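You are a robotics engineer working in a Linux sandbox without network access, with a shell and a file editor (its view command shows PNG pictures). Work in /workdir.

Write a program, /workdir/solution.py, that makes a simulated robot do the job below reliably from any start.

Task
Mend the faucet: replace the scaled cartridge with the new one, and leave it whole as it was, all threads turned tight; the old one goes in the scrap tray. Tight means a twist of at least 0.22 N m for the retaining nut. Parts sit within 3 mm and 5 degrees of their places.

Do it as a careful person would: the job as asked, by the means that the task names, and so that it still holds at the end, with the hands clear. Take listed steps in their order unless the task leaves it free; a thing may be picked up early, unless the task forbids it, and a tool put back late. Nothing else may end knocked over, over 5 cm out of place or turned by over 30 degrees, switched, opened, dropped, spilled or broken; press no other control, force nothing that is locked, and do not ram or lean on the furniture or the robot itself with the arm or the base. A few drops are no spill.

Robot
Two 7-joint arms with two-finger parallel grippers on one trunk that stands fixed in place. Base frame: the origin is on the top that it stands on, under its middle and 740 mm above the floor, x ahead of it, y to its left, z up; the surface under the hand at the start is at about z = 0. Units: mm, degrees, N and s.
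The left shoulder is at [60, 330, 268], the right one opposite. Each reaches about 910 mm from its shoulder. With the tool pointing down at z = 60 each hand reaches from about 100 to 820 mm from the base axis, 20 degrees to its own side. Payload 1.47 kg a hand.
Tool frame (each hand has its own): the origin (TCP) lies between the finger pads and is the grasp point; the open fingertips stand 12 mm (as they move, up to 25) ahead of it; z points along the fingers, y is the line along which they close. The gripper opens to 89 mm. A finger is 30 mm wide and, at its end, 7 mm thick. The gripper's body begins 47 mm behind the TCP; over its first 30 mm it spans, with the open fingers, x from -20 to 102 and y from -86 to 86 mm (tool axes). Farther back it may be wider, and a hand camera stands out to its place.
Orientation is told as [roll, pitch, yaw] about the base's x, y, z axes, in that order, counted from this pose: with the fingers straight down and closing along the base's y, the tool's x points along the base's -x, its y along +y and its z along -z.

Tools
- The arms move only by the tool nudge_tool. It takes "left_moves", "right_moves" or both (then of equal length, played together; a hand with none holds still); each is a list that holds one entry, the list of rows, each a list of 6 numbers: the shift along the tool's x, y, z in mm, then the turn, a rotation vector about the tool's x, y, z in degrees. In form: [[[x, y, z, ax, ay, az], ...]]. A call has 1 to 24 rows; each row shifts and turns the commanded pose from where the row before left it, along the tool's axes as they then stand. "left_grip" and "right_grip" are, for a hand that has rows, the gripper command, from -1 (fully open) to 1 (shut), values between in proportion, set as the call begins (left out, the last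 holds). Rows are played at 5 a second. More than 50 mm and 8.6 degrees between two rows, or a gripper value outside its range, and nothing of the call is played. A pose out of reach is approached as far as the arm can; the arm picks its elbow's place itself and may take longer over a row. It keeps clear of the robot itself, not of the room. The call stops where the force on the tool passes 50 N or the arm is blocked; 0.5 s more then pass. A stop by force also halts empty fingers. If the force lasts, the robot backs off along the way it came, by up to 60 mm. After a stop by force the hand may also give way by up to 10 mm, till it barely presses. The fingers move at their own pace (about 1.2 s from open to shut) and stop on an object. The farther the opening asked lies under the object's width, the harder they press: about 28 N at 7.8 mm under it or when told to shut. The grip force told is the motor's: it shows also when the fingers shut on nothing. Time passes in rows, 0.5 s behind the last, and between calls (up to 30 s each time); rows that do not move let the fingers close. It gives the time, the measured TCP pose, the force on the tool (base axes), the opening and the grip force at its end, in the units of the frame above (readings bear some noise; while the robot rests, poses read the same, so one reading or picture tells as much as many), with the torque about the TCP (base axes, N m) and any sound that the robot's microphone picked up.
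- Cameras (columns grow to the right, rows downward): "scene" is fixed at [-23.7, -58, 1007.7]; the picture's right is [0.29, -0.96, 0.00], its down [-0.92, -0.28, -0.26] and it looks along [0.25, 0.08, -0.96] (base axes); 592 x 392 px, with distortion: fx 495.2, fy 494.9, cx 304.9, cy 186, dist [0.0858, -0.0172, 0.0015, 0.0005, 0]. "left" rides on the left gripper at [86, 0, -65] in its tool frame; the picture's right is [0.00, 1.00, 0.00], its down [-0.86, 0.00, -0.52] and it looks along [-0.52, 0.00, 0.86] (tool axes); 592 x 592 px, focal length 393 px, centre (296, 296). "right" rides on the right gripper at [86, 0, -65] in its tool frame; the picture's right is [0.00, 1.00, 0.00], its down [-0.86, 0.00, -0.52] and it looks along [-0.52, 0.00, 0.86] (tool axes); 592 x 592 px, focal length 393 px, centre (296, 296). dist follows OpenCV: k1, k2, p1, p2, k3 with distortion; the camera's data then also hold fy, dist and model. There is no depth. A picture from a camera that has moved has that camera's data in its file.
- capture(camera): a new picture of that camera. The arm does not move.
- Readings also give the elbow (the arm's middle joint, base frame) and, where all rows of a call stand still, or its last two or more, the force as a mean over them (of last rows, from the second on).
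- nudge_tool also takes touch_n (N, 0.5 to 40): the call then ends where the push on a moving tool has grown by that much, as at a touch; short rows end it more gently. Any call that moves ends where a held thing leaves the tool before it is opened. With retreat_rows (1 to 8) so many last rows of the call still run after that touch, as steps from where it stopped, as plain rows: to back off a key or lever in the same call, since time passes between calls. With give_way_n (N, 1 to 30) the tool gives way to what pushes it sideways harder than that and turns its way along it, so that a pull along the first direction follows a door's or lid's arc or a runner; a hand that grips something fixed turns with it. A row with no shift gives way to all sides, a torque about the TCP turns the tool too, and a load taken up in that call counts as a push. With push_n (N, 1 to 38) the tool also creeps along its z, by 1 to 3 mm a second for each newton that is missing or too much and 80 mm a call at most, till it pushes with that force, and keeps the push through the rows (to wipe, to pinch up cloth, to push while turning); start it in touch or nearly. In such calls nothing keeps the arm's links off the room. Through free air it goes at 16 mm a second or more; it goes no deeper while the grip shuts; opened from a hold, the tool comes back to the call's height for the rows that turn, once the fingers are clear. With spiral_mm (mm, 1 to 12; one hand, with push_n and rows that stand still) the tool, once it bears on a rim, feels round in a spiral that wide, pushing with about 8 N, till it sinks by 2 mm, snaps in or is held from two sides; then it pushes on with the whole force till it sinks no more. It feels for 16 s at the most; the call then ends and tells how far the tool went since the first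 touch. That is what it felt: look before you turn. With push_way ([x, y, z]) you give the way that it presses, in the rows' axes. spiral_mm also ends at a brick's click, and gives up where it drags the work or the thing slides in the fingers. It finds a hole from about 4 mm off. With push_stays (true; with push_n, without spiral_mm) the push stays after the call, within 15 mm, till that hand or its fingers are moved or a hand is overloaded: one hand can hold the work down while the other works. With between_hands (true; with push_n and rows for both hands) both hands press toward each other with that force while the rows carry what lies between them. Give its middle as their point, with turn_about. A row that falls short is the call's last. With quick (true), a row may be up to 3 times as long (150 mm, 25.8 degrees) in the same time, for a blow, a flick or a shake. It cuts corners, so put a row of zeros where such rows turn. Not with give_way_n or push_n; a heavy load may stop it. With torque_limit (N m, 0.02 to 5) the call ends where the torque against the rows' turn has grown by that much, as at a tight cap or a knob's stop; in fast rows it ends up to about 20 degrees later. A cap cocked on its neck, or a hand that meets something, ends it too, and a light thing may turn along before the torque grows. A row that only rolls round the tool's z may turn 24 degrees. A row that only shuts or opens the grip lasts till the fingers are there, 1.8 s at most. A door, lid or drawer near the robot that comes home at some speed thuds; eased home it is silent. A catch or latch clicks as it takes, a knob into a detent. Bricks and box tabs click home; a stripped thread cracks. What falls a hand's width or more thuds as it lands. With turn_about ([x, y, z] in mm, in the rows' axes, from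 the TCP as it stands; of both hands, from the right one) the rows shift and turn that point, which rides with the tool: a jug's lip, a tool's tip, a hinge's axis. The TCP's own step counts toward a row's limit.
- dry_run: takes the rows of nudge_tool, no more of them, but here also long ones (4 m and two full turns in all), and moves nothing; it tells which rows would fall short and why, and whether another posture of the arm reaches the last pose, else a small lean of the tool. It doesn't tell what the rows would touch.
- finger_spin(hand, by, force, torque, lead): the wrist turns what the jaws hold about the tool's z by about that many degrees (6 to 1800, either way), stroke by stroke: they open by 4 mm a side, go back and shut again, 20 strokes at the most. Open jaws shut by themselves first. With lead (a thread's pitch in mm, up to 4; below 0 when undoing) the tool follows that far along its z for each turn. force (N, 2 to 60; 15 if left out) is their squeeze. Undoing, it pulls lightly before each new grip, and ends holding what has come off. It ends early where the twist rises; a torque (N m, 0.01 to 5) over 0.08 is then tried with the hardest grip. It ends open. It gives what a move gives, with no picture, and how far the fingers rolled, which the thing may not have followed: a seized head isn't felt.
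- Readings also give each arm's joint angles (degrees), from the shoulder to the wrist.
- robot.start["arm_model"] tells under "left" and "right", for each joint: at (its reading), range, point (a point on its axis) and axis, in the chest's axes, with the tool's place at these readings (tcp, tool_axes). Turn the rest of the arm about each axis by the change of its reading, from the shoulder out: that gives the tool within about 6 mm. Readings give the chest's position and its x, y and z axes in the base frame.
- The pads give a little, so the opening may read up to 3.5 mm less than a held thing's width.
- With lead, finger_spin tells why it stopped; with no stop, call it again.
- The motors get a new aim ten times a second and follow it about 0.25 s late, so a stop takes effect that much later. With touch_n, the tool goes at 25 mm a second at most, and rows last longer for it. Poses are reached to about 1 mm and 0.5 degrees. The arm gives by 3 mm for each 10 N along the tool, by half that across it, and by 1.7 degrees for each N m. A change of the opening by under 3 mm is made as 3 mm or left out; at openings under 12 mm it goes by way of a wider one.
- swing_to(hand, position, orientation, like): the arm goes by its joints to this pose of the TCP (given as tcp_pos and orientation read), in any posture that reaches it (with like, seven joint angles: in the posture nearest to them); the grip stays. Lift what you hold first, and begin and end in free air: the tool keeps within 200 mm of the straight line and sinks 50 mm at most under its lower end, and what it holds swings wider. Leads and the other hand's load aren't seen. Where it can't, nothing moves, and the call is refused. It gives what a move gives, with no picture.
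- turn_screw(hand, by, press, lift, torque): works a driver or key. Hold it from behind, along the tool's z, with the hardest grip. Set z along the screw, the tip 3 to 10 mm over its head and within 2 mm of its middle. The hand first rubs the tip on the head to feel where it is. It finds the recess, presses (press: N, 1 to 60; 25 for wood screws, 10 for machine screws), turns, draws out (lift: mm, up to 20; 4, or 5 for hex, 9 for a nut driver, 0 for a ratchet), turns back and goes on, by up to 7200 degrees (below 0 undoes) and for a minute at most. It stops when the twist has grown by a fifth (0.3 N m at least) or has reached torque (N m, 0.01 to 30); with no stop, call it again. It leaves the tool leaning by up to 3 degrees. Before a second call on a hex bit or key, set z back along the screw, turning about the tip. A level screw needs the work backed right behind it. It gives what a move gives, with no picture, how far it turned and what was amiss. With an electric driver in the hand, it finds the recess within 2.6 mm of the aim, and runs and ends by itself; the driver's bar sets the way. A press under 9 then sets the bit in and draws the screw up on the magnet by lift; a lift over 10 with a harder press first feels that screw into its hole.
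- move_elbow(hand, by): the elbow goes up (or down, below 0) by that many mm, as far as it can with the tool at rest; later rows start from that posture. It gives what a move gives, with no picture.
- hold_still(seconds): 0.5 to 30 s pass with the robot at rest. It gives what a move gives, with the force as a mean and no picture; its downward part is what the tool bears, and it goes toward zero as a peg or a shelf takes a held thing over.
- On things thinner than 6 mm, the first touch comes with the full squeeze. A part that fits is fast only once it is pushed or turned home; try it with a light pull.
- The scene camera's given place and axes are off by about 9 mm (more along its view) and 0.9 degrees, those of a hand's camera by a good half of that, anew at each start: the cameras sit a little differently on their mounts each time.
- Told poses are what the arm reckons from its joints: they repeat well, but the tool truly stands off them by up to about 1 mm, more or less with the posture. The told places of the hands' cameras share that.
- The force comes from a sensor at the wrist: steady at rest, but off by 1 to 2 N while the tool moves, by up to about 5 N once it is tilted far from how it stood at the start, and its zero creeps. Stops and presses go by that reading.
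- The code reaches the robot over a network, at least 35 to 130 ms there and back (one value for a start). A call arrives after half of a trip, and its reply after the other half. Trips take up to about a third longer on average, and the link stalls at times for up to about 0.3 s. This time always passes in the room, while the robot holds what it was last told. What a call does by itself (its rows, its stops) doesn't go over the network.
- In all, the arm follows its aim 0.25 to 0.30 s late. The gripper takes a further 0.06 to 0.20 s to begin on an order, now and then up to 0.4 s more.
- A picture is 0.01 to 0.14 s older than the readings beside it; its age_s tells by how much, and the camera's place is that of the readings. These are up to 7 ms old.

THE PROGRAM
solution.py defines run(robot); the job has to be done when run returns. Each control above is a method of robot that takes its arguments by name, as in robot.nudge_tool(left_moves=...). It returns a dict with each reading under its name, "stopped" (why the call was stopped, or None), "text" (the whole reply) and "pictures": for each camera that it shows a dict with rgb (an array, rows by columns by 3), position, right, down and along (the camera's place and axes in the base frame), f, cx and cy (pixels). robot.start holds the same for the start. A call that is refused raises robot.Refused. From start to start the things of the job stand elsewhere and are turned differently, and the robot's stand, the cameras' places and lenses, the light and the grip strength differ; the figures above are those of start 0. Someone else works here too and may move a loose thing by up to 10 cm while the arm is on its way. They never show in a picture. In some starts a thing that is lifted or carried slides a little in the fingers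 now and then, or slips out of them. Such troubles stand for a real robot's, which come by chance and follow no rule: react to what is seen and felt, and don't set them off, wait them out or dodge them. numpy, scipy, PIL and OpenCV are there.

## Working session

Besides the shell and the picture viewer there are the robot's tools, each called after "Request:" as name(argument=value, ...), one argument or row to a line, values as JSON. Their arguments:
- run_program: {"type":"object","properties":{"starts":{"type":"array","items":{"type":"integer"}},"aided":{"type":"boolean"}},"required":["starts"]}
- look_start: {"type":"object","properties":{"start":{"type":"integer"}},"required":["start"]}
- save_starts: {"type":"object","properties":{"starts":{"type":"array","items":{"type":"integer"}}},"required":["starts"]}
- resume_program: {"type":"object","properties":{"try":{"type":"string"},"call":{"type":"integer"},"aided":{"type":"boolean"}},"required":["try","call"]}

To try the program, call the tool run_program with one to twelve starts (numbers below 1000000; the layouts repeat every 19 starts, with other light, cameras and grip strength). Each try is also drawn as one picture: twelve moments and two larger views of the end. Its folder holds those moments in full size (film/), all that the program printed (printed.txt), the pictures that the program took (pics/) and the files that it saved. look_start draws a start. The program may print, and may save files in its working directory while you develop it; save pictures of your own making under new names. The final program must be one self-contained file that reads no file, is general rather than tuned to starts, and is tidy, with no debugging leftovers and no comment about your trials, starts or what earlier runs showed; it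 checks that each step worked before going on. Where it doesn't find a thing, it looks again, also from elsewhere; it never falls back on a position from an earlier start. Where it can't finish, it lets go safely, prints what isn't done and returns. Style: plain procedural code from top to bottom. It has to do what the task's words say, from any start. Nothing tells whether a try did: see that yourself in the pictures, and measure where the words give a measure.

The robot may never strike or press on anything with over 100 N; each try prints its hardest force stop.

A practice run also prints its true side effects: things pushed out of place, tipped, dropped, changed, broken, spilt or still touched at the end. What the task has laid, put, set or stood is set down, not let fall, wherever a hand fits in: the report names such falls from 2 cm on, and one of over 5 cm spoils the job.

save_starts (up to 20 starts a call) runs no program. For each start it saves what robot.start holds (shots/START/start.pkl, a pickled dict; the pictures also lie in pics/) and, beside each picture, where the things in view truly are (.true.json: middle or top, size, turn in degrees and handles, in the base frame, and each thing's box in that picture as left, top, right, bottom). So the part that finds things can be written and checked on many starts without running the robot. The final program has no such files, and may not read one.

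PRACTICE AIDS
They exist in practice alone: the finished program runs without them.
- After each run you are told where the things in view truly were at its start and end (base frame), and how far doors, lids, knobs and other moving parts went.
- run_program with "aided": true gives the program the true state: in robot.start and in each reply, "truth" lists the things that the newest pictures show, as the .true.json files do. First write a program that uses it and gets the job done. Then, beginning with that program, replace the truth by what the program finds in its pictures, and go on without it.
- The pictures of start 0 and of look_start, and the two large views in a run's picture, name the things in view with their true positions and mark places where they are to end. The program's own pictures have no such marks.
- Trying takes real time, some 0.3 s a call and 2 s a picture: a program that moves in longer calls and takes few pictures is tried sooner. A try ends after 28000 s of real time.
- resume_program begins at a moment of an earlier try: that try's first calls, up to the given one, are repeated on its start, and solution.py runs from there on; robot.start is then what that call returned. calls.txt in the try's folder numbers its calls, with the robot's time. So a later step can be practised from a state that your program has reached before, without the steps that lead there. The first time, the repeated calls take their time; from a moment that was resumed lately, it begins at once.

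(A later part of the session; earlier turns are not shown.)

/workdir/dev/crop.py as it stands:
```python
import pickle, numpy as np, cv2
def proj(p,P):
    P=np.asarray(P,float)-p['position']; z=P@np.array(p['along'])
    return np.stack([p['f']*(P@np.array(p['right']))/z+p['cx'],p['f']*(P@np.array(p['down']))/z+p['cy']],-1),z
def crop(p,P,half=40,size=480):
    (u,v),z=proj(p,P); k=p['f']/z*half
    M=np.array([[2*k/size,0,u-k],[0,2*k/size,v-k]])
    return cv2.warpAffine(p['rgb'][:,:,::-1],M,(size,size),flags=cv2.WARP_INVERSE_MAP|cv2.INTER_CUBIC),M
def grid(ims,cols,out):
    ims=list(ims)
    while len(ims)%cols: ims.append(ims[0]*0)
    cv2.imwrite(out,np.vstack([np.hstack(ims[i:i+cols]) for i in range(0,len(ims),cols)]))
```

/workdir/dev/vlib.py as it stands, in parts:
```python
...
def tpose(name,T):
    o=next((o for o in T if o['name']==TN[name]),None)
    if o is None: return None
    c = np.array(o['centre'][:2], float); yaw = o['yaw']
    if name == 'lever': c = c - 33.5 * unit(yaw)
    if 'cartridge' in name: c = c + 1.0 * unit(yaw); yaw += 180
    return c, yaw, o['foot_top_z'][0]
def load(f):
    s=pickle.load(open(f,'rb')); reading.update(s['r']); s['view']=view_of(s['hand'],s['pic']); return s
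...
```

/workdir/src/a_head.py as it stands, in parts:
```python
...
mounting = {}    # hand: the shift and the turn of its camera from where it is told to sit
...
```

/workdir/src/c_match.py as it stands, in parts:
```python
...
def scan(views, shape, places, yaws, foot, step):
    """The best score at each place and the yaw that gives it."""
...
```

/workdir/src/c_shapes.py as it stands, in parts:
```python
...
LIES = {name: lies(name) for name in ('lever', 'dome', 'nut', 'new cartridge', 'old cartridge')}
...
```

```bash
cd /workdir; python3 dev/summ.py 044; grep -n "" runs/044_start184/log.txt | sed -n '/L:nut\|grasp True \[(.nut/,$p' | cut -c1-230 | head -150
```

```text
181 10 R:lever *po st27 R:dome *po st25 R:nut st37 R:old st86 R:new in128 R:nut in119 pr127 R:dome in115 *sn pr131 R:lever in135 *sn pr157
182 11 R:lever *po st30 R:dome *po st26 R:nut DROP R:nut st27 R:old st86 nokey R:new in127 R:nut in122 pr127 R:dome in119 *sn pr131 R:lever in135 *sn pr155
183 12 L:lever *po st26 *po L:dome st25 L:nut st37 L:old st85 L:new in127 L:nut in121 pr127 L:dome in115 *sn pr131 L:lever in134 *sn pr156
184 13 R:lever *po st26 R:dome *po st26 R:nut *th
185 14 R:lever *po st28 R:dome *po st25 R:nut st37 R:old st85 nokey R:new in128 R:nut in121 pr127 R:dome in115 *sn pr132 R:lever in134 *sn pr157
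186 15 R:lever *po st27 R:dome *po st26 R:nut st37 R:old st86 nokey R:new in128 R:nut in122 pr127 R:dome in114 *sn pr130 R:lever in135 *sn pr156
187 16 L:lever *po st26 L:dome *po st27 L:nut st36 L:old st86 nokey L:new in128 L:nut in120 pr127 L:dome in115 *sn pr131 L:lever in134 *sn pr155
188 17 R:lever *po st27 R:dome *po st26 R:nut st36 R:old st87 nokey R:new in128 R:nut in119 pr127 R:dome in116 *sn pr131 R:lever in135 *sn pr156
189 18 L:lever *po st28 *po L:dome st26 L:nut st37 L:old st85 nokey L:new st65 L:new in128 L:nut in120 pr127 L:dome in115 *sn pr131 L:lever in135 *sn pr156
71:   ## grasp True [('nut', [254.3, -50.8], 322, 80.0, 0)]   cpu 0.0
72:80 t141 unscrew/regrip_nut/set_jaws r [253.8, -51.5, 116.5] o [0.3, -0.1, -98.2] F [0.0, 0.0, 0.2] Tz 0.0 w 46.5 q [30, -16, 25, 152, 10, 42, -34] eg 646 {'grip': -0.04}
73:81 t143 unscrew/regrip_nut/roll_by r [254.1, -51.3, 116.0] o [0.3, 0.1, 141.7] F [0.2, 0.1, 0.5] Tz -0.01 w 46.5 q [11, -19, 44, 151, 19, 44, 78] eg 673 
74:82 t144 unscrew/regrip_nut/settle r [254.3, -51.5, 116.5] o [0.3, 0.1, 142.0] F [-0.1, -0.3, 0.4] Tz 0.0 w 46.5 q [11, -19, 44, 151, 19, 44, 78] eg 673 
75:83 t145 unscrew/regrip_nut/set_jaws r [254.5, -50.3, 116.5] o [-0.2, 0.4, 142.0] F [1.4, 2.5, 0.3] Tz -0.02 w 32.0 q [11, -20, 44, 151, 19, 44, 78] eg 675 {'grip': 1.0}
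76:84 t146 take/lift/unscrew r [254.5, -50.3, 116.5] o [-0.2, 0.4, 142.0] F [4.0, 4.2, -3.6] Tz 0.0 w 32.0 q [11, -20, 44, 151, 19, 44, 78] eg 675 
77:85 t149 lift/unscrew/roll_by r [253.3, -49.5, 117.4] o [0.3, 0.3, -38.3] F [1.9, 8.1, -6.1] Tz -0.01 w 32.0 q [40, -15, 15, 152, 6, 42, -91] eg 633 
78:86 t151 lift/unscrew/is_fast r [253.3, -49.5, 117.4] o [0.3, 0.2, -38.1] F [1.8, 11.8, -13.3] Tz 0.04 w 32.0 q [40, -15, 15, 152, 6, 42, -91] eg 633 
79:87 t152 unscrew/is_fast/upward_force r [253.3, -49.4, 117.4] o [0.2, 0.1, -38.1] F [2.5, 12.7, -15.5] Tz 0.01 w 32.0 q [40, -15, 15, 152, 6, 42, -91] eg 633 
80:88 t153 lift/unscrew/is_fast r [253.3, -49.4, 117.4] o [0.2, 0.1, -38.1] F [-0.3, 8.2, -5.9] Tz 0.0 w 32.0 q [40, -15, 15, 152, 6, 42, -91] eg 633 
81:89 t155 unscrew/regrip_nut/set_jaws r [253.3, -49.4, 117.3] o [0.2, 0.1, -38.1] F [-0.3, 0.3, 0.1] Tz 0.0 w 46.5 q [40, -15, 15, 152, 6, 42, -91] eg 633 {'grip': -0.04}
82:90 t158 unscrew/regrip_nut/roll_by r [254.0, -51.6, 118.6] o [0.0, -0.1, 141.6] F [0.1, -0.1, 0.3] Tz 0.01 w 46.5 q [14, -19, 41, 151, 18, 44, 79] eg 673 
83:91 t158 unscrew/regrip_nut/settle r [254.1, -51.7, 117.9] o [0.0, -0.1, 141.9] F [-0.1, 0.1, 0.5] Tz 0.0 w 46.5 q [14, -19, 41, 151, 18, 44, 78] eg 672 
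84:92 t159 unscrew/regrip_nut/settle r [254.1, -50.6, 116.8] o [0.0, -0.1, 141.9] F [-0.1, 0.0, 0.2] Tz 0.0 w 46.5 q [14, -19, 42, 151, 18, 44, 79] eg 670 
85:93 t161 unscrew/regrip_nut/set_jaws r [254.4, -50.2, 117.0] o [-0.1, -0.1, 141.9] F [1.3, 1.3, 0.4] Tz -0.01 w 32.0 q [14, -19, 42, 151, 18, 44, 79] eg 670 {'grip': 1.0}
86:94 t162 take/lift/unscrew r [254.4, -50.2, 117.0] o [-0.1, -0.1, 141.9] F [1.5, 4.2, -2.6] Tz 0.02 w 32.0 q [14, -19, 42, 151, 18, 44, 79] eg 670 
87:95 t165 lift/unscrew/roll_by r [253.7, -49.8, 118.0] o [0.2, 0.1, -38.4] F [2.3, 5.3, -4.8] Tz -0.02 w 32.0 q [41, -15, 13, 152, 5, 42, -90] eg 632 
88:96 t166 lift/unscrew/is_fast r [253.7, -49.8, 118.0] o [0.2, 0.1, -38.4] F [5.0, 8.6, -13.0] Tz 0.01 w 32.0 q [41, -15, 13, 152, 5, 42, -90] eg 631 
89:97 t167 unscrew/is_fast/upward_force r [253.7, -49.8, 118.0] o [0.2, 0.1, -38.4] F [5.1, 8.9, -12.8] Tz 0.05 w 32.0 q [41, -15, 13, 152, 5, 42, -90] eg 631 
90:98 t168 lift/unscrew/is_fast r [253.7, -49.8, 118.0] o [0.2, 0.0, -38.4] F [2.6, 5.4, -5.2] Tz -0.03 w 32.0 q [41, -15, 13, 152, 5, 42, -90] eg 631 
91:99 t170 unscrew/regrip_nut/set_jaws r [253.7, -49.7, 117.9] o [0.2, 0.0, -38.4] F [0.2, 0.1, 0.1] Tz 0.0 w 46.5 q [41, -15, 13, 152, 5, 42, -90] eg 631 {'grip': -0.04}
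92:100 t172 unscrew/regrip_nut/roll_by r [254.2, -50.5, 119.2] o [0.1, 0.2, 141.7] F [0.3, -0.1, -0.1] Tz 0.01 w 46.5 q [15, -19, 40, 151, 17, 44, 80] eg 670 
93:101 t173 unscrew/regrip_nut/settle r [254.5, -50.5, 118.3] o [0.0, 0.2, 141.8] F [0.0, -0.3, 0.0] Tz 0.0 w 46.5 q [15, -19, 40, 151, 17, 44, 80] eg 669 
94:102 t175 unscrew/regrip_nut/set_jaws r [254.7, -50.2, 118.4] o [0.0, 0.2, 141.8] F [0.9, 1.2, 0.2] Tz -0.03 w 32.0 q [15, -19, 40, 151, 17, 44, 80] eg 669 {'grip': 1.0}
95:103 t176 take/lift/unscrew r [254.7, -50.2, 118.4] o [0.0, 0.3, 141.8] F [4.3, 1.7, -2.8] Tz 0.01 w 32.0 q [15, -19, 40, 151, 17, 44, 80] eg 669 
96:104 t179 lift/unscrew/roll_by r [253.6, -49.7, 119.2] o [0.3, 0.3, -38.1] F [-1.6, 2.9, -1.2] Tz 0.01 w 32.0 q [43, -15, 12, 152, 5, 42, -90] eg 631 
97:105 t180 lift/unscrew/is_fast r [253.6, -49.7, 119.2] o [0.3, 0.2, -38.0] F [2.4, 8.0, -12.2] Tz 0.02 w 32.0 q [43, -15, 12, 152, 5, 42, -90] eg 631 
98:106 t182 unscrew/is_fast/upward_force r [253.6, -49.6, 119.2] o [0.3, 0.2, -38.0] F [2.1, 8.2, -12.2] Tz 0.03 w 32.0 q [43, -15, 12, 152, 5, 42, -90] eg 631 
99:107 t182 lift/unscrew/is_fast r [253.6, -49.6, 119.2] o [0.3, 0.2, -38.0] F [-1.0, 3.7, -1.9] Tz 0.02 w 32.0 q [43, -15, 12, 152, 5, 42, -90] eg 631 
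100:108 t184 unscrew/regrip_nut/set_jaws r [253.6, -49.6, 119.2] o [0.3, 0.2, -38.0] F [-0.2, -0.1, 0.0] Tz 0.01 w 46.5 q [43, -15, 12, 152, 5, 42, -90] eg 631 {'grip': -0.04}
101:109 t187 unscrew/regrip_nut/roll_by r [253.9, -50.7, 120.3] o [-0.1, 0.3, 141.8] F [-0.2, 0.1, 0.2] Tz 0.0 w 46.5 q [16, -19, 39, 151, 17, 44, 80] eg 669 
102:110 t188 unscrew/regrip_nut/settle r [254.1, -50.3, 119.3] o [0.0, 0.1, 141.7] F [0.0, 0.1, 0.2] Tz 0.01 w 46.5 q [16, -19, 39, 151, 17, 44, 80] eg 668 
103:111 t188 unscrew/regrip_nut/settle r [254.4, -51.3, 117.9] o [0.0, 0.1, 141.7] F [-0.1, 0.2, 0.2] Tz 0.01 w 46.5 q [16, -19, 39, 151, 17, 44, 80] eg 667 
104:112 t190 unscrew/regrip_nut/set_jaws r [255.0, -50.8, 118.5] o [-0.1, 0.1, 141.7] F [2.1, 1.9, 0.2] Tz 0.02 w 32.0 q [16, -19, 39, 151, 17, 44, 80] eg 667 {'grip': 1.0}
105:113 t191 take/lift/unscrew r [255.0, -50.8, 118.5] o [-0.1, 0.2, 141.6] F [4.1, 2.0, -3.2] Tz 0.04 w 32.0 q [16, -19, 39, 151, 17, 44, 80] eg 667 
106:114 t194 lift/unscrew/roll_by r [253.0, -49.4, 119.3] o [0.3, 0.3, -38.4] F [-1.4, 7.3, -5.0] Tz -0.02 w 32.0 q [44, -15, 11, 152, 5, 42, -90] eg 630 
107:115 t195 lift/unscrew/is_fast r [253.0, -49.3, 119.3] o [0.2, 0.2, -38.4] F [1.7, 11.6, -12.7] Tz 0.0 w 32.0 q [44, -15, 11, 152, 4, 42, -89] eg 630 
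108:116 t196 unscrew/is_fast/upward_force r [253.0, -49.3, 119.3] o [0.2, 0.1, -38.3] F [2.5, 12.1, -15.4] Tz -0.02 w 32.0 q [44, -15, 11, 152, 4, 42, -89] eg 630 
109:117 t197 lift/unscrew/is_fast r [253.0, -49.2, 119.3] o [0.1, 0.1, -38.3] F [-1.2, 7.6, -5.4] Tz -0.02 w 32.0 q [44, -15, 11, 152, 4, 42, -89] eg 629 
110:118 t199 unscrew/regrip_nut/set_jaws r [253.0, -49.2, 119.2] o [0.1, 0.1, -38.3] F [0.2, -0.1, 0.2] Tz 0.0 w 46.5 q [44, -15, 11, 152, 4, 42, -89] eg 629 {'grip': -0.04}
111:119 t202 unscrew/regrip_nut/roll_by r [254.2, -51.4, 121.3] o [-0.2, 0.3, 141.7] F [0.1, 0.0, 0.5] Tz 0.0 w 46.5 q [17, -19, 38, 151, 16, 44, 80] eg 669 
112:120 t202 unscrew/regrip_nut/settle r [254.2, -51.3, 119.0] o [-0.1, 0.3, 142.0] F [0.0, 0.0, 0.2] Tz 0.01 w 46.5 q [17, -19, 38, 152, 16, 44, 80] eg 667 
113:121 t204 unscrew/regrip_nut/set_jaws r [254.5, -50.4, 119.2] o [-0.3, 0.3, 142.0] F [1.7, 2.3, 0.2] Tz 0.0 w 32.0 q [17, -19, 38, 152, 16, 44, 80] eg 667 {'grip': 1.0}
114:122 t205 take/lift/unscrew r [254.5, -50.4, 119.2] o [-0.3, 0.3, 142.0] F [1.4, 4.0, -2.8] Tz -0.01 w 32.0 q [17, -19, 38, 152, 16, 44, 80] eg 667 
115:123 t208 lift/unscrew/roll_by r [253.3, -49.3, 119.9] o [0.2, 0.3, -38.3] F [-0.2, 6.6, -5.4] Tz -0.03 w 32.0 q [44, -15, 10, 152, 4, 42, -89] eg 629 
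116:124 t209 lift/unscrew/is_fast r [253.3, -49.4, 119.9] o [0.2, 0.2, -38.2] F [3.2, 11.5, -15.4] Tz -0.03 w 32.0 q [44, -15, 10, 152, 4, 42, -89] eg 629 
117:125 t210 unscrew/is_fast/upward_force r [253.2, -49.3, 119.9] o [0.2, 0.2, -38.2] F [3.1, 11.6, -15.2] Tz -0.02 w 32.0 q [44, -15, 10, 152, 4, 42, -89] eg 629 
118:126 t211 lift/unscrew/is_fast r [253.2, -49.3, 119.9] o [0.2, 0.1, -38.2] F [-0.1, 7.2, -5.7] Tz -0.01 w 32.0 q [44, -15, 10, 152, 4, 42, -89] eg 629 
119:127 t213 unscrew/regrip_nut/set_jaws r [253.3, -49.2, 119.8] o [0.1, 0.1, -38.2] F [0.0, -0.1, -0.2] Tz 0.0 w 46.5 q [44, -15, 10, 152, 4, 42, -89] eg 629 {'grip': -0.04}
120:128 t216 unscrew/regrip_nut/roll_by r [254.4, -51.0, 121.6] o [0.0, 0.3, 141.5] F [-0.1, -0.1, 0.2] Tz 0.01 w 46.5 q [18, -19, 37, 151, 16, 44, 81] eg 667 
121:129 t217 unscrew/regrip_nut/settle r [254.6, -51.3, 120.5] o [0.0, 0.3, 141.8] F [0.1, -0.1, 0.2] Tz 0.01 w 46.5 q [18, -19, 37, 151, 16, 44, 81] eg 666 
122:130 t218 unscrew/regrip_nut/set_jaws r [255.0, -50.9, 120.7] o [-0.1, 0.3, 141.8] F [1.5, 1.8, 0.5] Tz 0.0 w 32.0 q [18, -19, 37, 151, 16, 44, 81] eg 666 {'grip': 1.0}
123:131 t219 take/lift/unscrew r [255.0, -50.9, 120.7] o [-0.1, 0.3, 141.8] F [4.5, 2.2, -2.8] Tz 0.01 w 32.0 q [18, -19, 37, 151, 16, 44, 81] eg 667 
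124:132 t222 lift/unscrew/roll_by r [252.9, -49.6, 122.7] o [0.4, 0.0, -38.1] F [-1.3, 5.5, -1.2] Tz 0.01 w 32.0 q [45, -16, 10, 152, 4, 43, -89] eg 631 
125:133 t223 lift/unscrew/is_fast r [253.1, -51.0, 125.7] o [0.1, -0.2, -38.2] F [-0.6, 2.4, -1.2] Tz 0.0 w 32.0 q [45, -16, 10, 152, 3, 44, -89] eg 632 
126:134 t225 unscrew/is_fast/upward_force r [253.7, -50.8, 126.4] o [0.2, -0.2, -38.2] F [-1.1, 1.3, -0.9] Tz 0.0 w 32.0 q [45, -16, 10, 151, 3, 44, -89] eg 633 
127:135 t226 lift/unscrew/is_fast r [253.8, -50.2, 124.2] o [0.4, -0.2, -38.2] F [-1.7, 3.1, 1.6] Tz 0.01 w 32.0 q [45, -16, 10, 152, 3, 43, -89] eg 632 
128:136 t227 take/lift r [254.7, -51.0, 130.7] o [0.2, -0.3, -38.3] F [-0.1, 0.0, 0.1] Tz 0.0 w 32.0 q [45, -17, 10, 151, 3, 45, -89] eg 633 
129:137 t229 take/lift r [253.9, -50.9, 179.2] o [0.2, -0.3, -38.2] F [0.4, -0.2, -1.4] Tz 0.01 w 12.0 q [45, -22, 9, 147, 4, 54, -89] eg 652 
130:138 t230  r [253.5, -50.9, 239.7] o [0.4, -0.3, -38.2] F [0.1, 0.1, 0.4] Tz 0.0 w 44.8 q [45, -26, 8, 140, 4, 65, -90] eg 665 {'grip': -0.01}
131:   >> heard: thud
132:141 t233 take/hover_over/travel r [255.4, -51.0, 170.0] o [0.1, -0.2, -98.4] F [0.1, 0.1, 0.3] Tz 0.01 w 52.8 q [34, -22, 19, 147, 8, 53, -33] eg 666 {'grip': -0.19}
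133:142    snap 13 sight [('cartridge', [186.0, 151.0], 0.0, -98.0, 0), ('retaining nut', [334.0, -115.0], -9.0, -91.0, 95), ('dome cover', [135.0, 70.0], 0.0, -120.0, 0), ('faucet lever', [331.0, 101.0], 0.0, -60.0, 0), ('scaled 
134:   ## sight True [('nut', [254.3, -50.8], 342, 84.35, 0)]   cpu 0.1
135:145 t236 take/hover_over/travel r [255.3, -50.5, 169.7] o [0.3, 0.0, -138.4] F [0.0, 0.0, 0.1] Tz 0.01 w 52.8 q [28, -23, 26, 147, 12, 54, 3] eg 677 {'grip': -0.19}
136:146    snap 14 sight [('cartridge', [186.0, 151.0], 0.0, -98.0, 0), ('retaining nut', [334.0, -115.0], -9.0, -91.0, 95), ('dome cover', [135.0, 70.0], 0.0, -120.0, 0), ('faucet lever', [331.0, 101.0], 0.0, -60.0, 0), ('scaled 
137:   ## sight True [('nut', [254.3, -50.8], 368, 84.35, 0)]   cpu 0.1
138:149 t239 take/hover_over/travel r [254.2, -50.6, 169.9] o [0.2, 0.0, -112.3] F [0.2, 0.0, 0.0] Tz 0.01 w 52.8 q [32, -22, 21, 147, 10, 53, -20] eg 670 {'grip': -0.19}
139:150    snap 15 sight [('cartridge', [186.0, 151.0], 0.0, -98.0, 0), ('retaining nut', [334.0, -115.0], -9.0, -91.0, 95), ('dome cover', [135.0, 70.0], 0.0, -120.0, 0), ('faucet lever', [331.0, 101.0], 0.0, -60.0, 0), ('scaled 
140:   ## sight True [('nut', [254.3, -50.8], 386, 84.35, 0)]   cpu 0.1
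141:153 t241 take/hover_over/travel r [254.4, -50.6, 170.1] o [0.4, 0.0, -94.3] F [0.1, 0.1, -0.3] Tz 0.0 w 52.8 q [35, -22, 18, 147, 8, 53, -37] eg 665 {'grip': -0.19}
142:154    snap 16 sight [('cartridge', [186.0, 151.0], 0.0, -98.0, 0), ('retaining nut', [334.0, -115.0], -9.0, -91.0, 95), ('dome cover', [135.0, 70.0], 0.0, -120.0, 0), ('faucet lever', [331.0, 101.0], 0.0, -60.0, 0), ('scaled 
143:   ## sight True [('nut', [254.3, -50.8], 365, 84.35, 0)]   cpu 0.2
144:157 t244 take/hover_over/travel r [254.5, -50.7, 170.0] o [0.3, 0.0, -115.3] F [0.3, -0.1, 0.1] Tz 0.0 w 52.8 q [32, -22, 22, 147, 10, 53, -17] eg 671 {'grip': -0.19}
145:158    snap 17 sight [('cartridge', [186.0, 151.0], 0.0, -98.0, 0), ('retaining nut', [334.0, -115.0], -9.0, -91.0, 95), ('dome cover', [135.0, 70.0], 0.0, -120.0, 0), ('faucet lever', [331.0, 101.0], 0.0, -60.0, 0), ('scaled 
146:   ## sight True [('nut', [254.3, -50.8], 381, 84.35, 0)]   cpu 0.1
147:161 t246 take/hover_over/travel r [254.5, -50.6, 170.2] o [0.4, 0.1, -99.5] F [0.2, 0.2, 0.4] Tz 0.0 w 52.8 q [35, -22, 19, 147, 8, 53, -32] eg 666 {'grip': -0.19}
148:162    snap 18 sight [('cartridge', [186.0, 151.0], 0.0, -98.0, 0), ('retaining nut', [334.0, -115.0], -9.0, -91.0, 95), ('dome cover', [135.0, 70.0], 0.0, -120.0, 0), ('faucet lever', [331.0, 101.0], 0.0, -60.0, 0), ('scaled 
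149:   ## sight True [('nut', [254.3, -50.8], 358, 84.35, 0)]   cpu 0.1
150:165 t248 take/hover_over/travel r [254.5, -50.7, 170.4] o [0.3, 0.0, -122.2] F [0.1, 0.0, 0.1] Tz 0.0 w 52.8 q [31, -22, 23, 147, 10, 54, -11] eg 672 {'grip': -0.19}
151:166    snap 19 sight [('cartridge', [186.0, 151.0], 0.0, -98.0, 0), ('retaining nut', [334.0, -115.0], -9.0, -91.0, 95), ('dome cover', [135.0, 70.0], 0.0, -120.0, 0), ('faucet lever', [331.0, 101.0], 0.0, -60.0, 0), ('scaled 
152:   ## sight True [('nut', [254.3, -50.8], 378, 84.35, 0)]   cpu 0.1
153:169 t251 take/hover_over/travel r [254.5, -50.6, 170.4] o [0.3, 0.1, -102.5] F [0.0, 0.0, 0.3] Tz 0.01 w 52.8 q [34, -22, 20, 147, 9, 53, -29] eg 667 {'grip': -0.19}
154:170    snap 20 sight [('cartridge', [186.0, 151.0], 0.0, -98.0, 0), ('retaining nut', [334.0, -115.0], -9.0, -91.0, 95), ('dome cover', [135.0, 70.0], 0.0, -120.0, 0), ('faucet lever', [331.0, 101.0], 0.0, -60.0, 0), ('scaled 
155:   ## sight True [('nut', [254.3, -50.8], 397, 84.35, 0)]   cpu 0.1
156:172 t254 let_go_safely/retire/travel r [259.0, -109.9, 450.5] o [0.2, 0.0, -109.8] F [-0.1, 0.0, 0.5] Tz 0.0 w 52.8 q [30, -30, 10, 107, 5, 102, -29] eg 695 
157:173 t255 let_go_safely/retire r [259.0, -109.8, 450.4] o [0.2, 0.0, -109.8] F [-0.1, 0.1, 0.5] Tz 0.0 w 52.8 q [30, -30, 10, 107, 5, 102, -29] eg 695 
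158:174 t257 let_go_safely/retire r [316.2, -303.2, 600.6] o [0.0, 0.1, -151.7] F [-0.1, -0.1, -0.2] Tz 0.01 w 52.8 q [15, -15, -5, 64, -2, 130, -19] eg 627 
159:175 t258 let_go_safely/retire r [318.4, -303.4, 599.7] o [0.2, -0.1, -151.5] F [0.0, 0.1, 0.2] Tz 0.01 w 52.8 q [6, -15, 0, 64, 0, 130, -22] eg 627 
```

View /workdir/runs/044_start184/film.png

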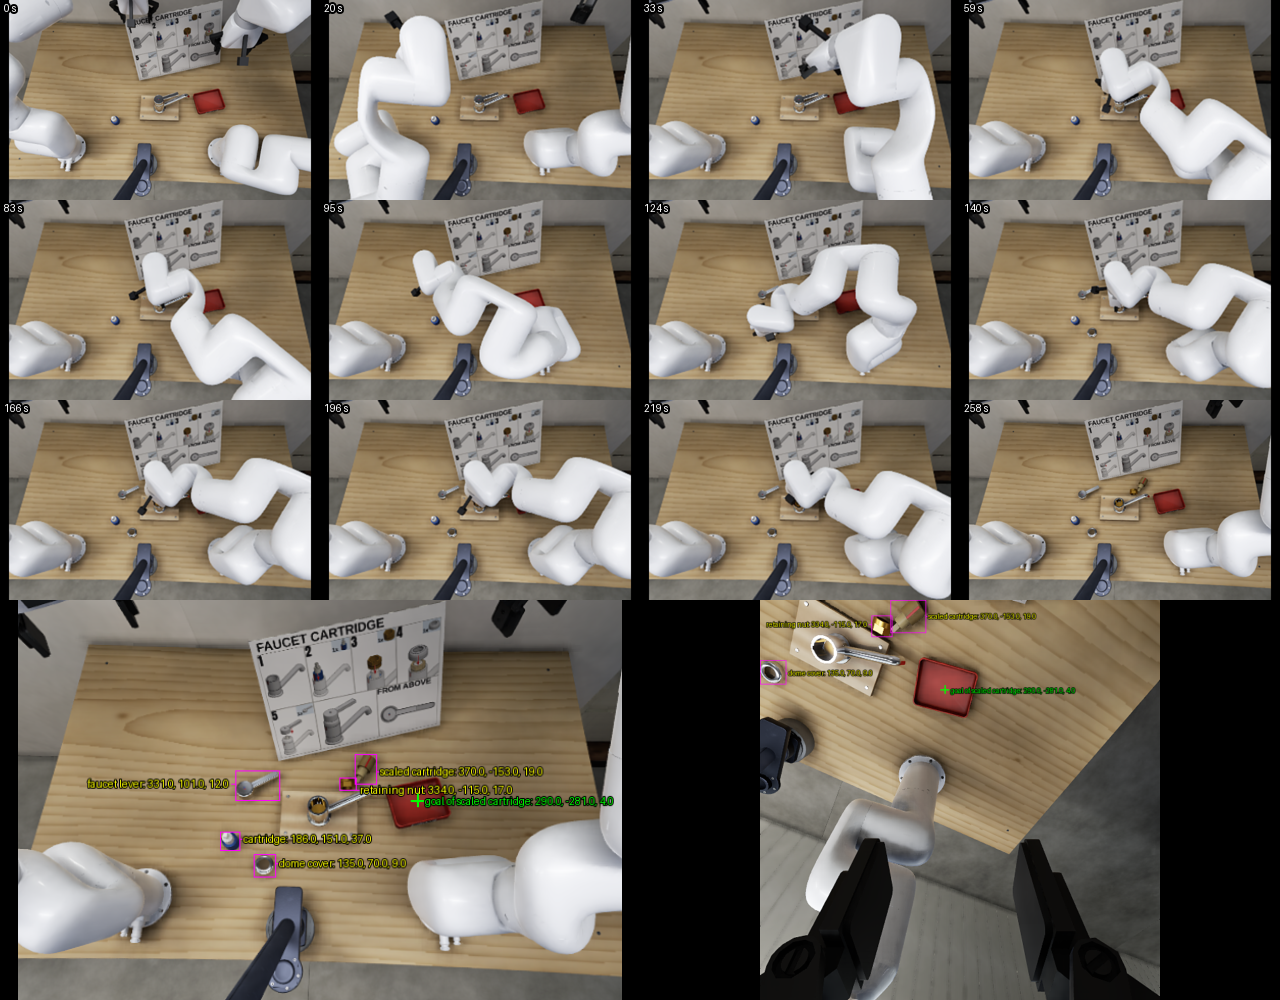

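```bash
cd /workdir; cat > /tmp/t6.py <<'EOF'
exec(open('/workdir/dev/vlib.py').read())
out=[]
for f in sorted(glob.glob('runs/04[34]_start*/p*_sight.pkl')):
    s=pickle.load(open(f,'rb'))
    n=s['parts']['nut']
    if not n['fitted'] or s['parts']['dome']['fitted'] or np.linalg.norm(np.array(s['r'][s['hand']+'_tcp_pos'][:2])-n['place'])>10: continue
    mounting.update(s['mounting']); s=load(f)
    sc,y=scan([s['view']],LIES['nut'][0]['shape'],n['place'][None],range(60),n['foot'],1)
    t=tpose('nut',s['truth'])
    print(f[5:],n['foot'],round(float(sc[0]),2),int(y[0]),t and (t[0].tolist(),t[1]%60,t[2]))
EOF
python3 /tmp/t6.py; for d in runs/02[3-9]* runs/04[34]*; do if grep -q slipped $d/printed.txt 2>/dev/null && ! grep -q TUMBLE $d/log.txt; then echo "== $d $(grep slipped $d/printed.txt | tr '\n' ' ')"; grep -B1 -E "^[0-9]+ t[0-9]+  [lr] " $d/log.txt | head -3 | cut -c1-150; fi; done
```

```text
043_start171/p25_sight.pkl 80 0.37 20 ([203.0, 0.0], 50.0, 80.0)
043_start171/p26_sight.pkl 80 0.36 20 ([203.0, 0.0], 50.0, 80.0)
043_start172/p11_sight.pkl 80 0.47 21 ([203.0, 100.0], 50.0, 80.0)
043_start172/p12_sight.pkl 80 0.39 24 ([203.0, 100.0], 50.0, 80.0)
043_start173/p11_sight.pkl 80 0.35 30 ([285.0, 210.0], 5.0, 80.0)
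043_start173/p12_sight.pkl 80 0.35 34 ([285.0, 210.0], 5.0, 80.0)
043_start174/p11_sight.pkl 80 0.4 8 ([285.0, -210.0], 35.0, 80.0)
043_start174/p12_sight.pkl 80 0.46 4 ([285.0, -210.0], 35.0, 80.0)
043_start175/p11_sight.pkl 80 0.56 22 ([253.0, -150.0], 50.0, 80.0)
043_start175/p12_sight.pkl 80 0.49 20 ([253.0, -150.0], 50.0, 80.0)
043_start176/p11_sight.pkl 80 0.36 21 ([203.0, 100.0], 50.0, 80.0)
043_start176/p12_sight.pkl 80 0.33 21 ([203.0, 100.0], 50.0, 80.0)
043_start177/p11_sight.pkl 80 0.43 4 ([285.0, -210.0], 35.0, 80.0)
043_start177/p12_sight.pkl 80 0.57 6 ([285.0, -210.0], 35.0, 80.0)
043_start178/p11_sight.pkl 80 0.47 3 ([214.0, -139.0], 35.0, 80.0)
043_start178/p12_sight.pkl 80 0.52 2 ([214.0, -139.0], 35.0, 80.0)
043_start179/p11_sight.pkl 80 0.44 6 ([214.0, -139.0], 35.0, 80.0)
043_start179/p12_sight.pkl 80 0.5 5 ([214.0, -139.0], 35.0, 80.0)
043_start180/p11_sight.pkl 80 0.37 5 ([285.0, -210.0], 35.0, 80.0)
043_start180/p12_sight.pkl 80 0.38 6 ([285.0, -210.0], 35.0, 80.0)
044_start181/p11_sight.pkl 80 0.37 7 ([285.0, -210.0], 35.0, 80.0)
044_start181/p12_sight.pkl 80 0.38 5 ([285.0, -210.0], 35.0, 80.0)
044_start182/p11_sight.pkl 80 0.44 5 ([214.0, -139.0], 35.0, 80.0)
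044_start182/p12_sight.pkl 80 0.46 6 ([214.0, -139.0], 35.0, 80.0)
044_start183/p11_sight.pkl 80 0.33 23 ([203.0, 100.0], 50.0, 80.0)
044_start183/p12_sight.pkl 80 0.35 20 ([203.0, 100.0], 50.0, 80.0)
044_start184/p11_sight.pkl 80 0.38 18 ([253.0, -50.0], 50.0, 80.0)
044_start184/p12_sight.pkl 80 0.36 22 ([253.0, -50.0], 50.0, 80.0)
044_start184/p13_sight.pkl 84.35 0.17 42 ([334.0, -115.0], 29.0, -9.0)
044_start184/p14_sight.pkl 84.35 0.16 8 ([334.0, -115.0], 29.0, -9.0)
044_start184/p15_sight.pkl 84.35 0.19 26 ([334.0, -115.0], 29.0, -9.0)
044_start184/p16_sight.pkl 84.35 0.17 5 ([334.0, -115.0], 29.0, -9.0)
044_start184/p17_sight.pkl 84.35 0.18 21 ([334.0, -115.0], 29.0, -9.0)
044_start184/p18_sight.pkl 84.35 0.15 58 ([334.0, -115.0], 29.0, -9.0)
044_start184/p19_sight.pkl 84.35 0.18 18 ([334.0, -115.0], 29.0, -9.0)
044_start184/p20_sight.pkl 84.35 0.17 37 ([334.0, -115.0], 29.0, -9.0)
044_start185/p11_sight.pkl 80 0.45 5 ([285.0, -210.0], 35.0, 80.0)
044_start185/p12_sight.pkl 80 0.43 7 ([285.0, -210.0], 35.0, 80.0)
044_start186/p11_sight.pkl 80 0.41 6 ([214.0, -139.0], 35.0, 80.0)
044_start186/p12_sight.pkl 80 0.42 7 ([214.0, -139.0], 35.0, 80.0)
044_start187/p11_sight.pkl 80 0.36 20 ([253.0, 0.0], 50.0, 80.0)
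044_start187/p12_sight.pkl 80 0.41 19 ([253.0, 0.0], 50.0, 80.0)
044_start188/p11_sight.pkl 80 0.41 4 ([214.0, -139.0], 35.0, 80.0)
044_start188/p12_sight.pkl 80 0.42 2 ([214.0, -139.0], 35.0, 80.0)
044_start189/p11_sight.pkl 80 0.38 22 ([253.0, 0.0], 50.0, 80.0)
044_start189/p12_sight.pkl 80 0.35 23 ([253.0, 0.0], 50.0, 80.0)
== runs/024_start122 The nut slipped from the fingers; looking for it. 
   >> stopped in row 9 (right hand): the held thing left the tool; the commanded pose is now the measured one
153 t281  r [168.5, -63.9, 158.9] o [0.0, -0.2, -126.4] F [0.0, -0.1, 0.0] Tz -0.01 w 0.0 q [19, -45, 46, 155, 34, 64, -15] 
== runs/026_start140 The dome slipped from the fingers. 
   >> stopped in row 21 (right hand): the held thing left the tool; the commanded pose is now the measured one
86 t144  r [79.7, 99.5, 108.1] o [-0.1, 0.1, -99.9] F [-0.1, -0.3, -0.2] Tz -0.01 w 0.0 q [62, 3, 24, 135, -1, 41, 8] 
== runs/026_start143 The nut slipped from the fingers. 
   >> stopped in row 3 (right hand): the held thing left the tool; the commanded pose is now the measured one
117 t184  r [283.7, -210.9, 202.7] o [0.3, -0.1, -52.8] F [-0.4, 0.2, 0.1] Tz 0.0 w 0.0 q [54, -48, -23, 157, -18, 69, -81] 
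   >> stopped in row 2 (right hand): the held thing left the tool; the commanded pose is now the measured one
== runs/026_start144 The lever slipped from the fingers. 
   >> stopped in row 8 (right hand): the held thing left the tool; the commanded pose is now the measured one
48 t69  r [321.1, -171.5, 206.9] o [-0.2, -0.4, 143.9] F [0.2, 0.2, -0.6] Tz -0.01 w 0.0 q [15, -32, 13, 149, 8, 62, 59] 
== runs/043_start171 Beginning anew: the lever slipped from the fingers. 
   >> stopped in row 6 (left hand): the held thing left the tool; the commanded pose is now the measured one
53 t83  l [143.7, -52.6, 202.8] o [0.0, -0.3, 104.4] F [0.4, -0.4, 0.4] Tz -0.01 w 45.3 q [52, -14, 23, 134, 6, 58, -3] eg 649 {'grip': -0.01}
== runs/043_start180 Beginning anew: the lever slipped from the fingers. 
   >> stopped in row 9 (right hand): the held thing left the tool; the commanded pose is now the measured one
438 t696  r [301.7, -392.0, 142.4] o [-0.1, 0.1, -161.2] F [-0.3, -0.3, 0.1] Tz 0.02 w 45.2 q [-27, -41, 13, 165, 11, 55, -42] eg 769 {'grip': -0.01}
== runs/044_start182 Beginning anew: the nut slipped from the fingers. 
   >> stopped in row 11 (right hand): the held thing left the tool; the commanded pose is now the measured one
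150 t245  r [171.8, -60.9, 170.1] o [-0.2, -0.1, -124.3] F [0.4, -0.1, 0.6] Tz 0.0 w 44.4 q [30, -39, 35, 155, 25, 61, -9] eg 871 {'grip': -0.01}
== runs/044_start184 Beginning anew: the nut slipped from the fingers. 
137 t229 take/lift r [253.9, -50.9, 179.2] o [0.2, -0.3, -38.2] F [0.4, -0.2, -1.4] Tz 0.01 w 12.0 q [45, -22, 9, 147, 4, 54, -89] eg 652 
138 t230  r [253.5, -50.9, 239.7] o [0.4, -0.3, -38.2] F [0.1, 0.1, 0.4] Tz 0.0 w 44.8 q [45, -26, 8, 140, 4, 65, -90] eg 665 {'grip': -0.01}
```

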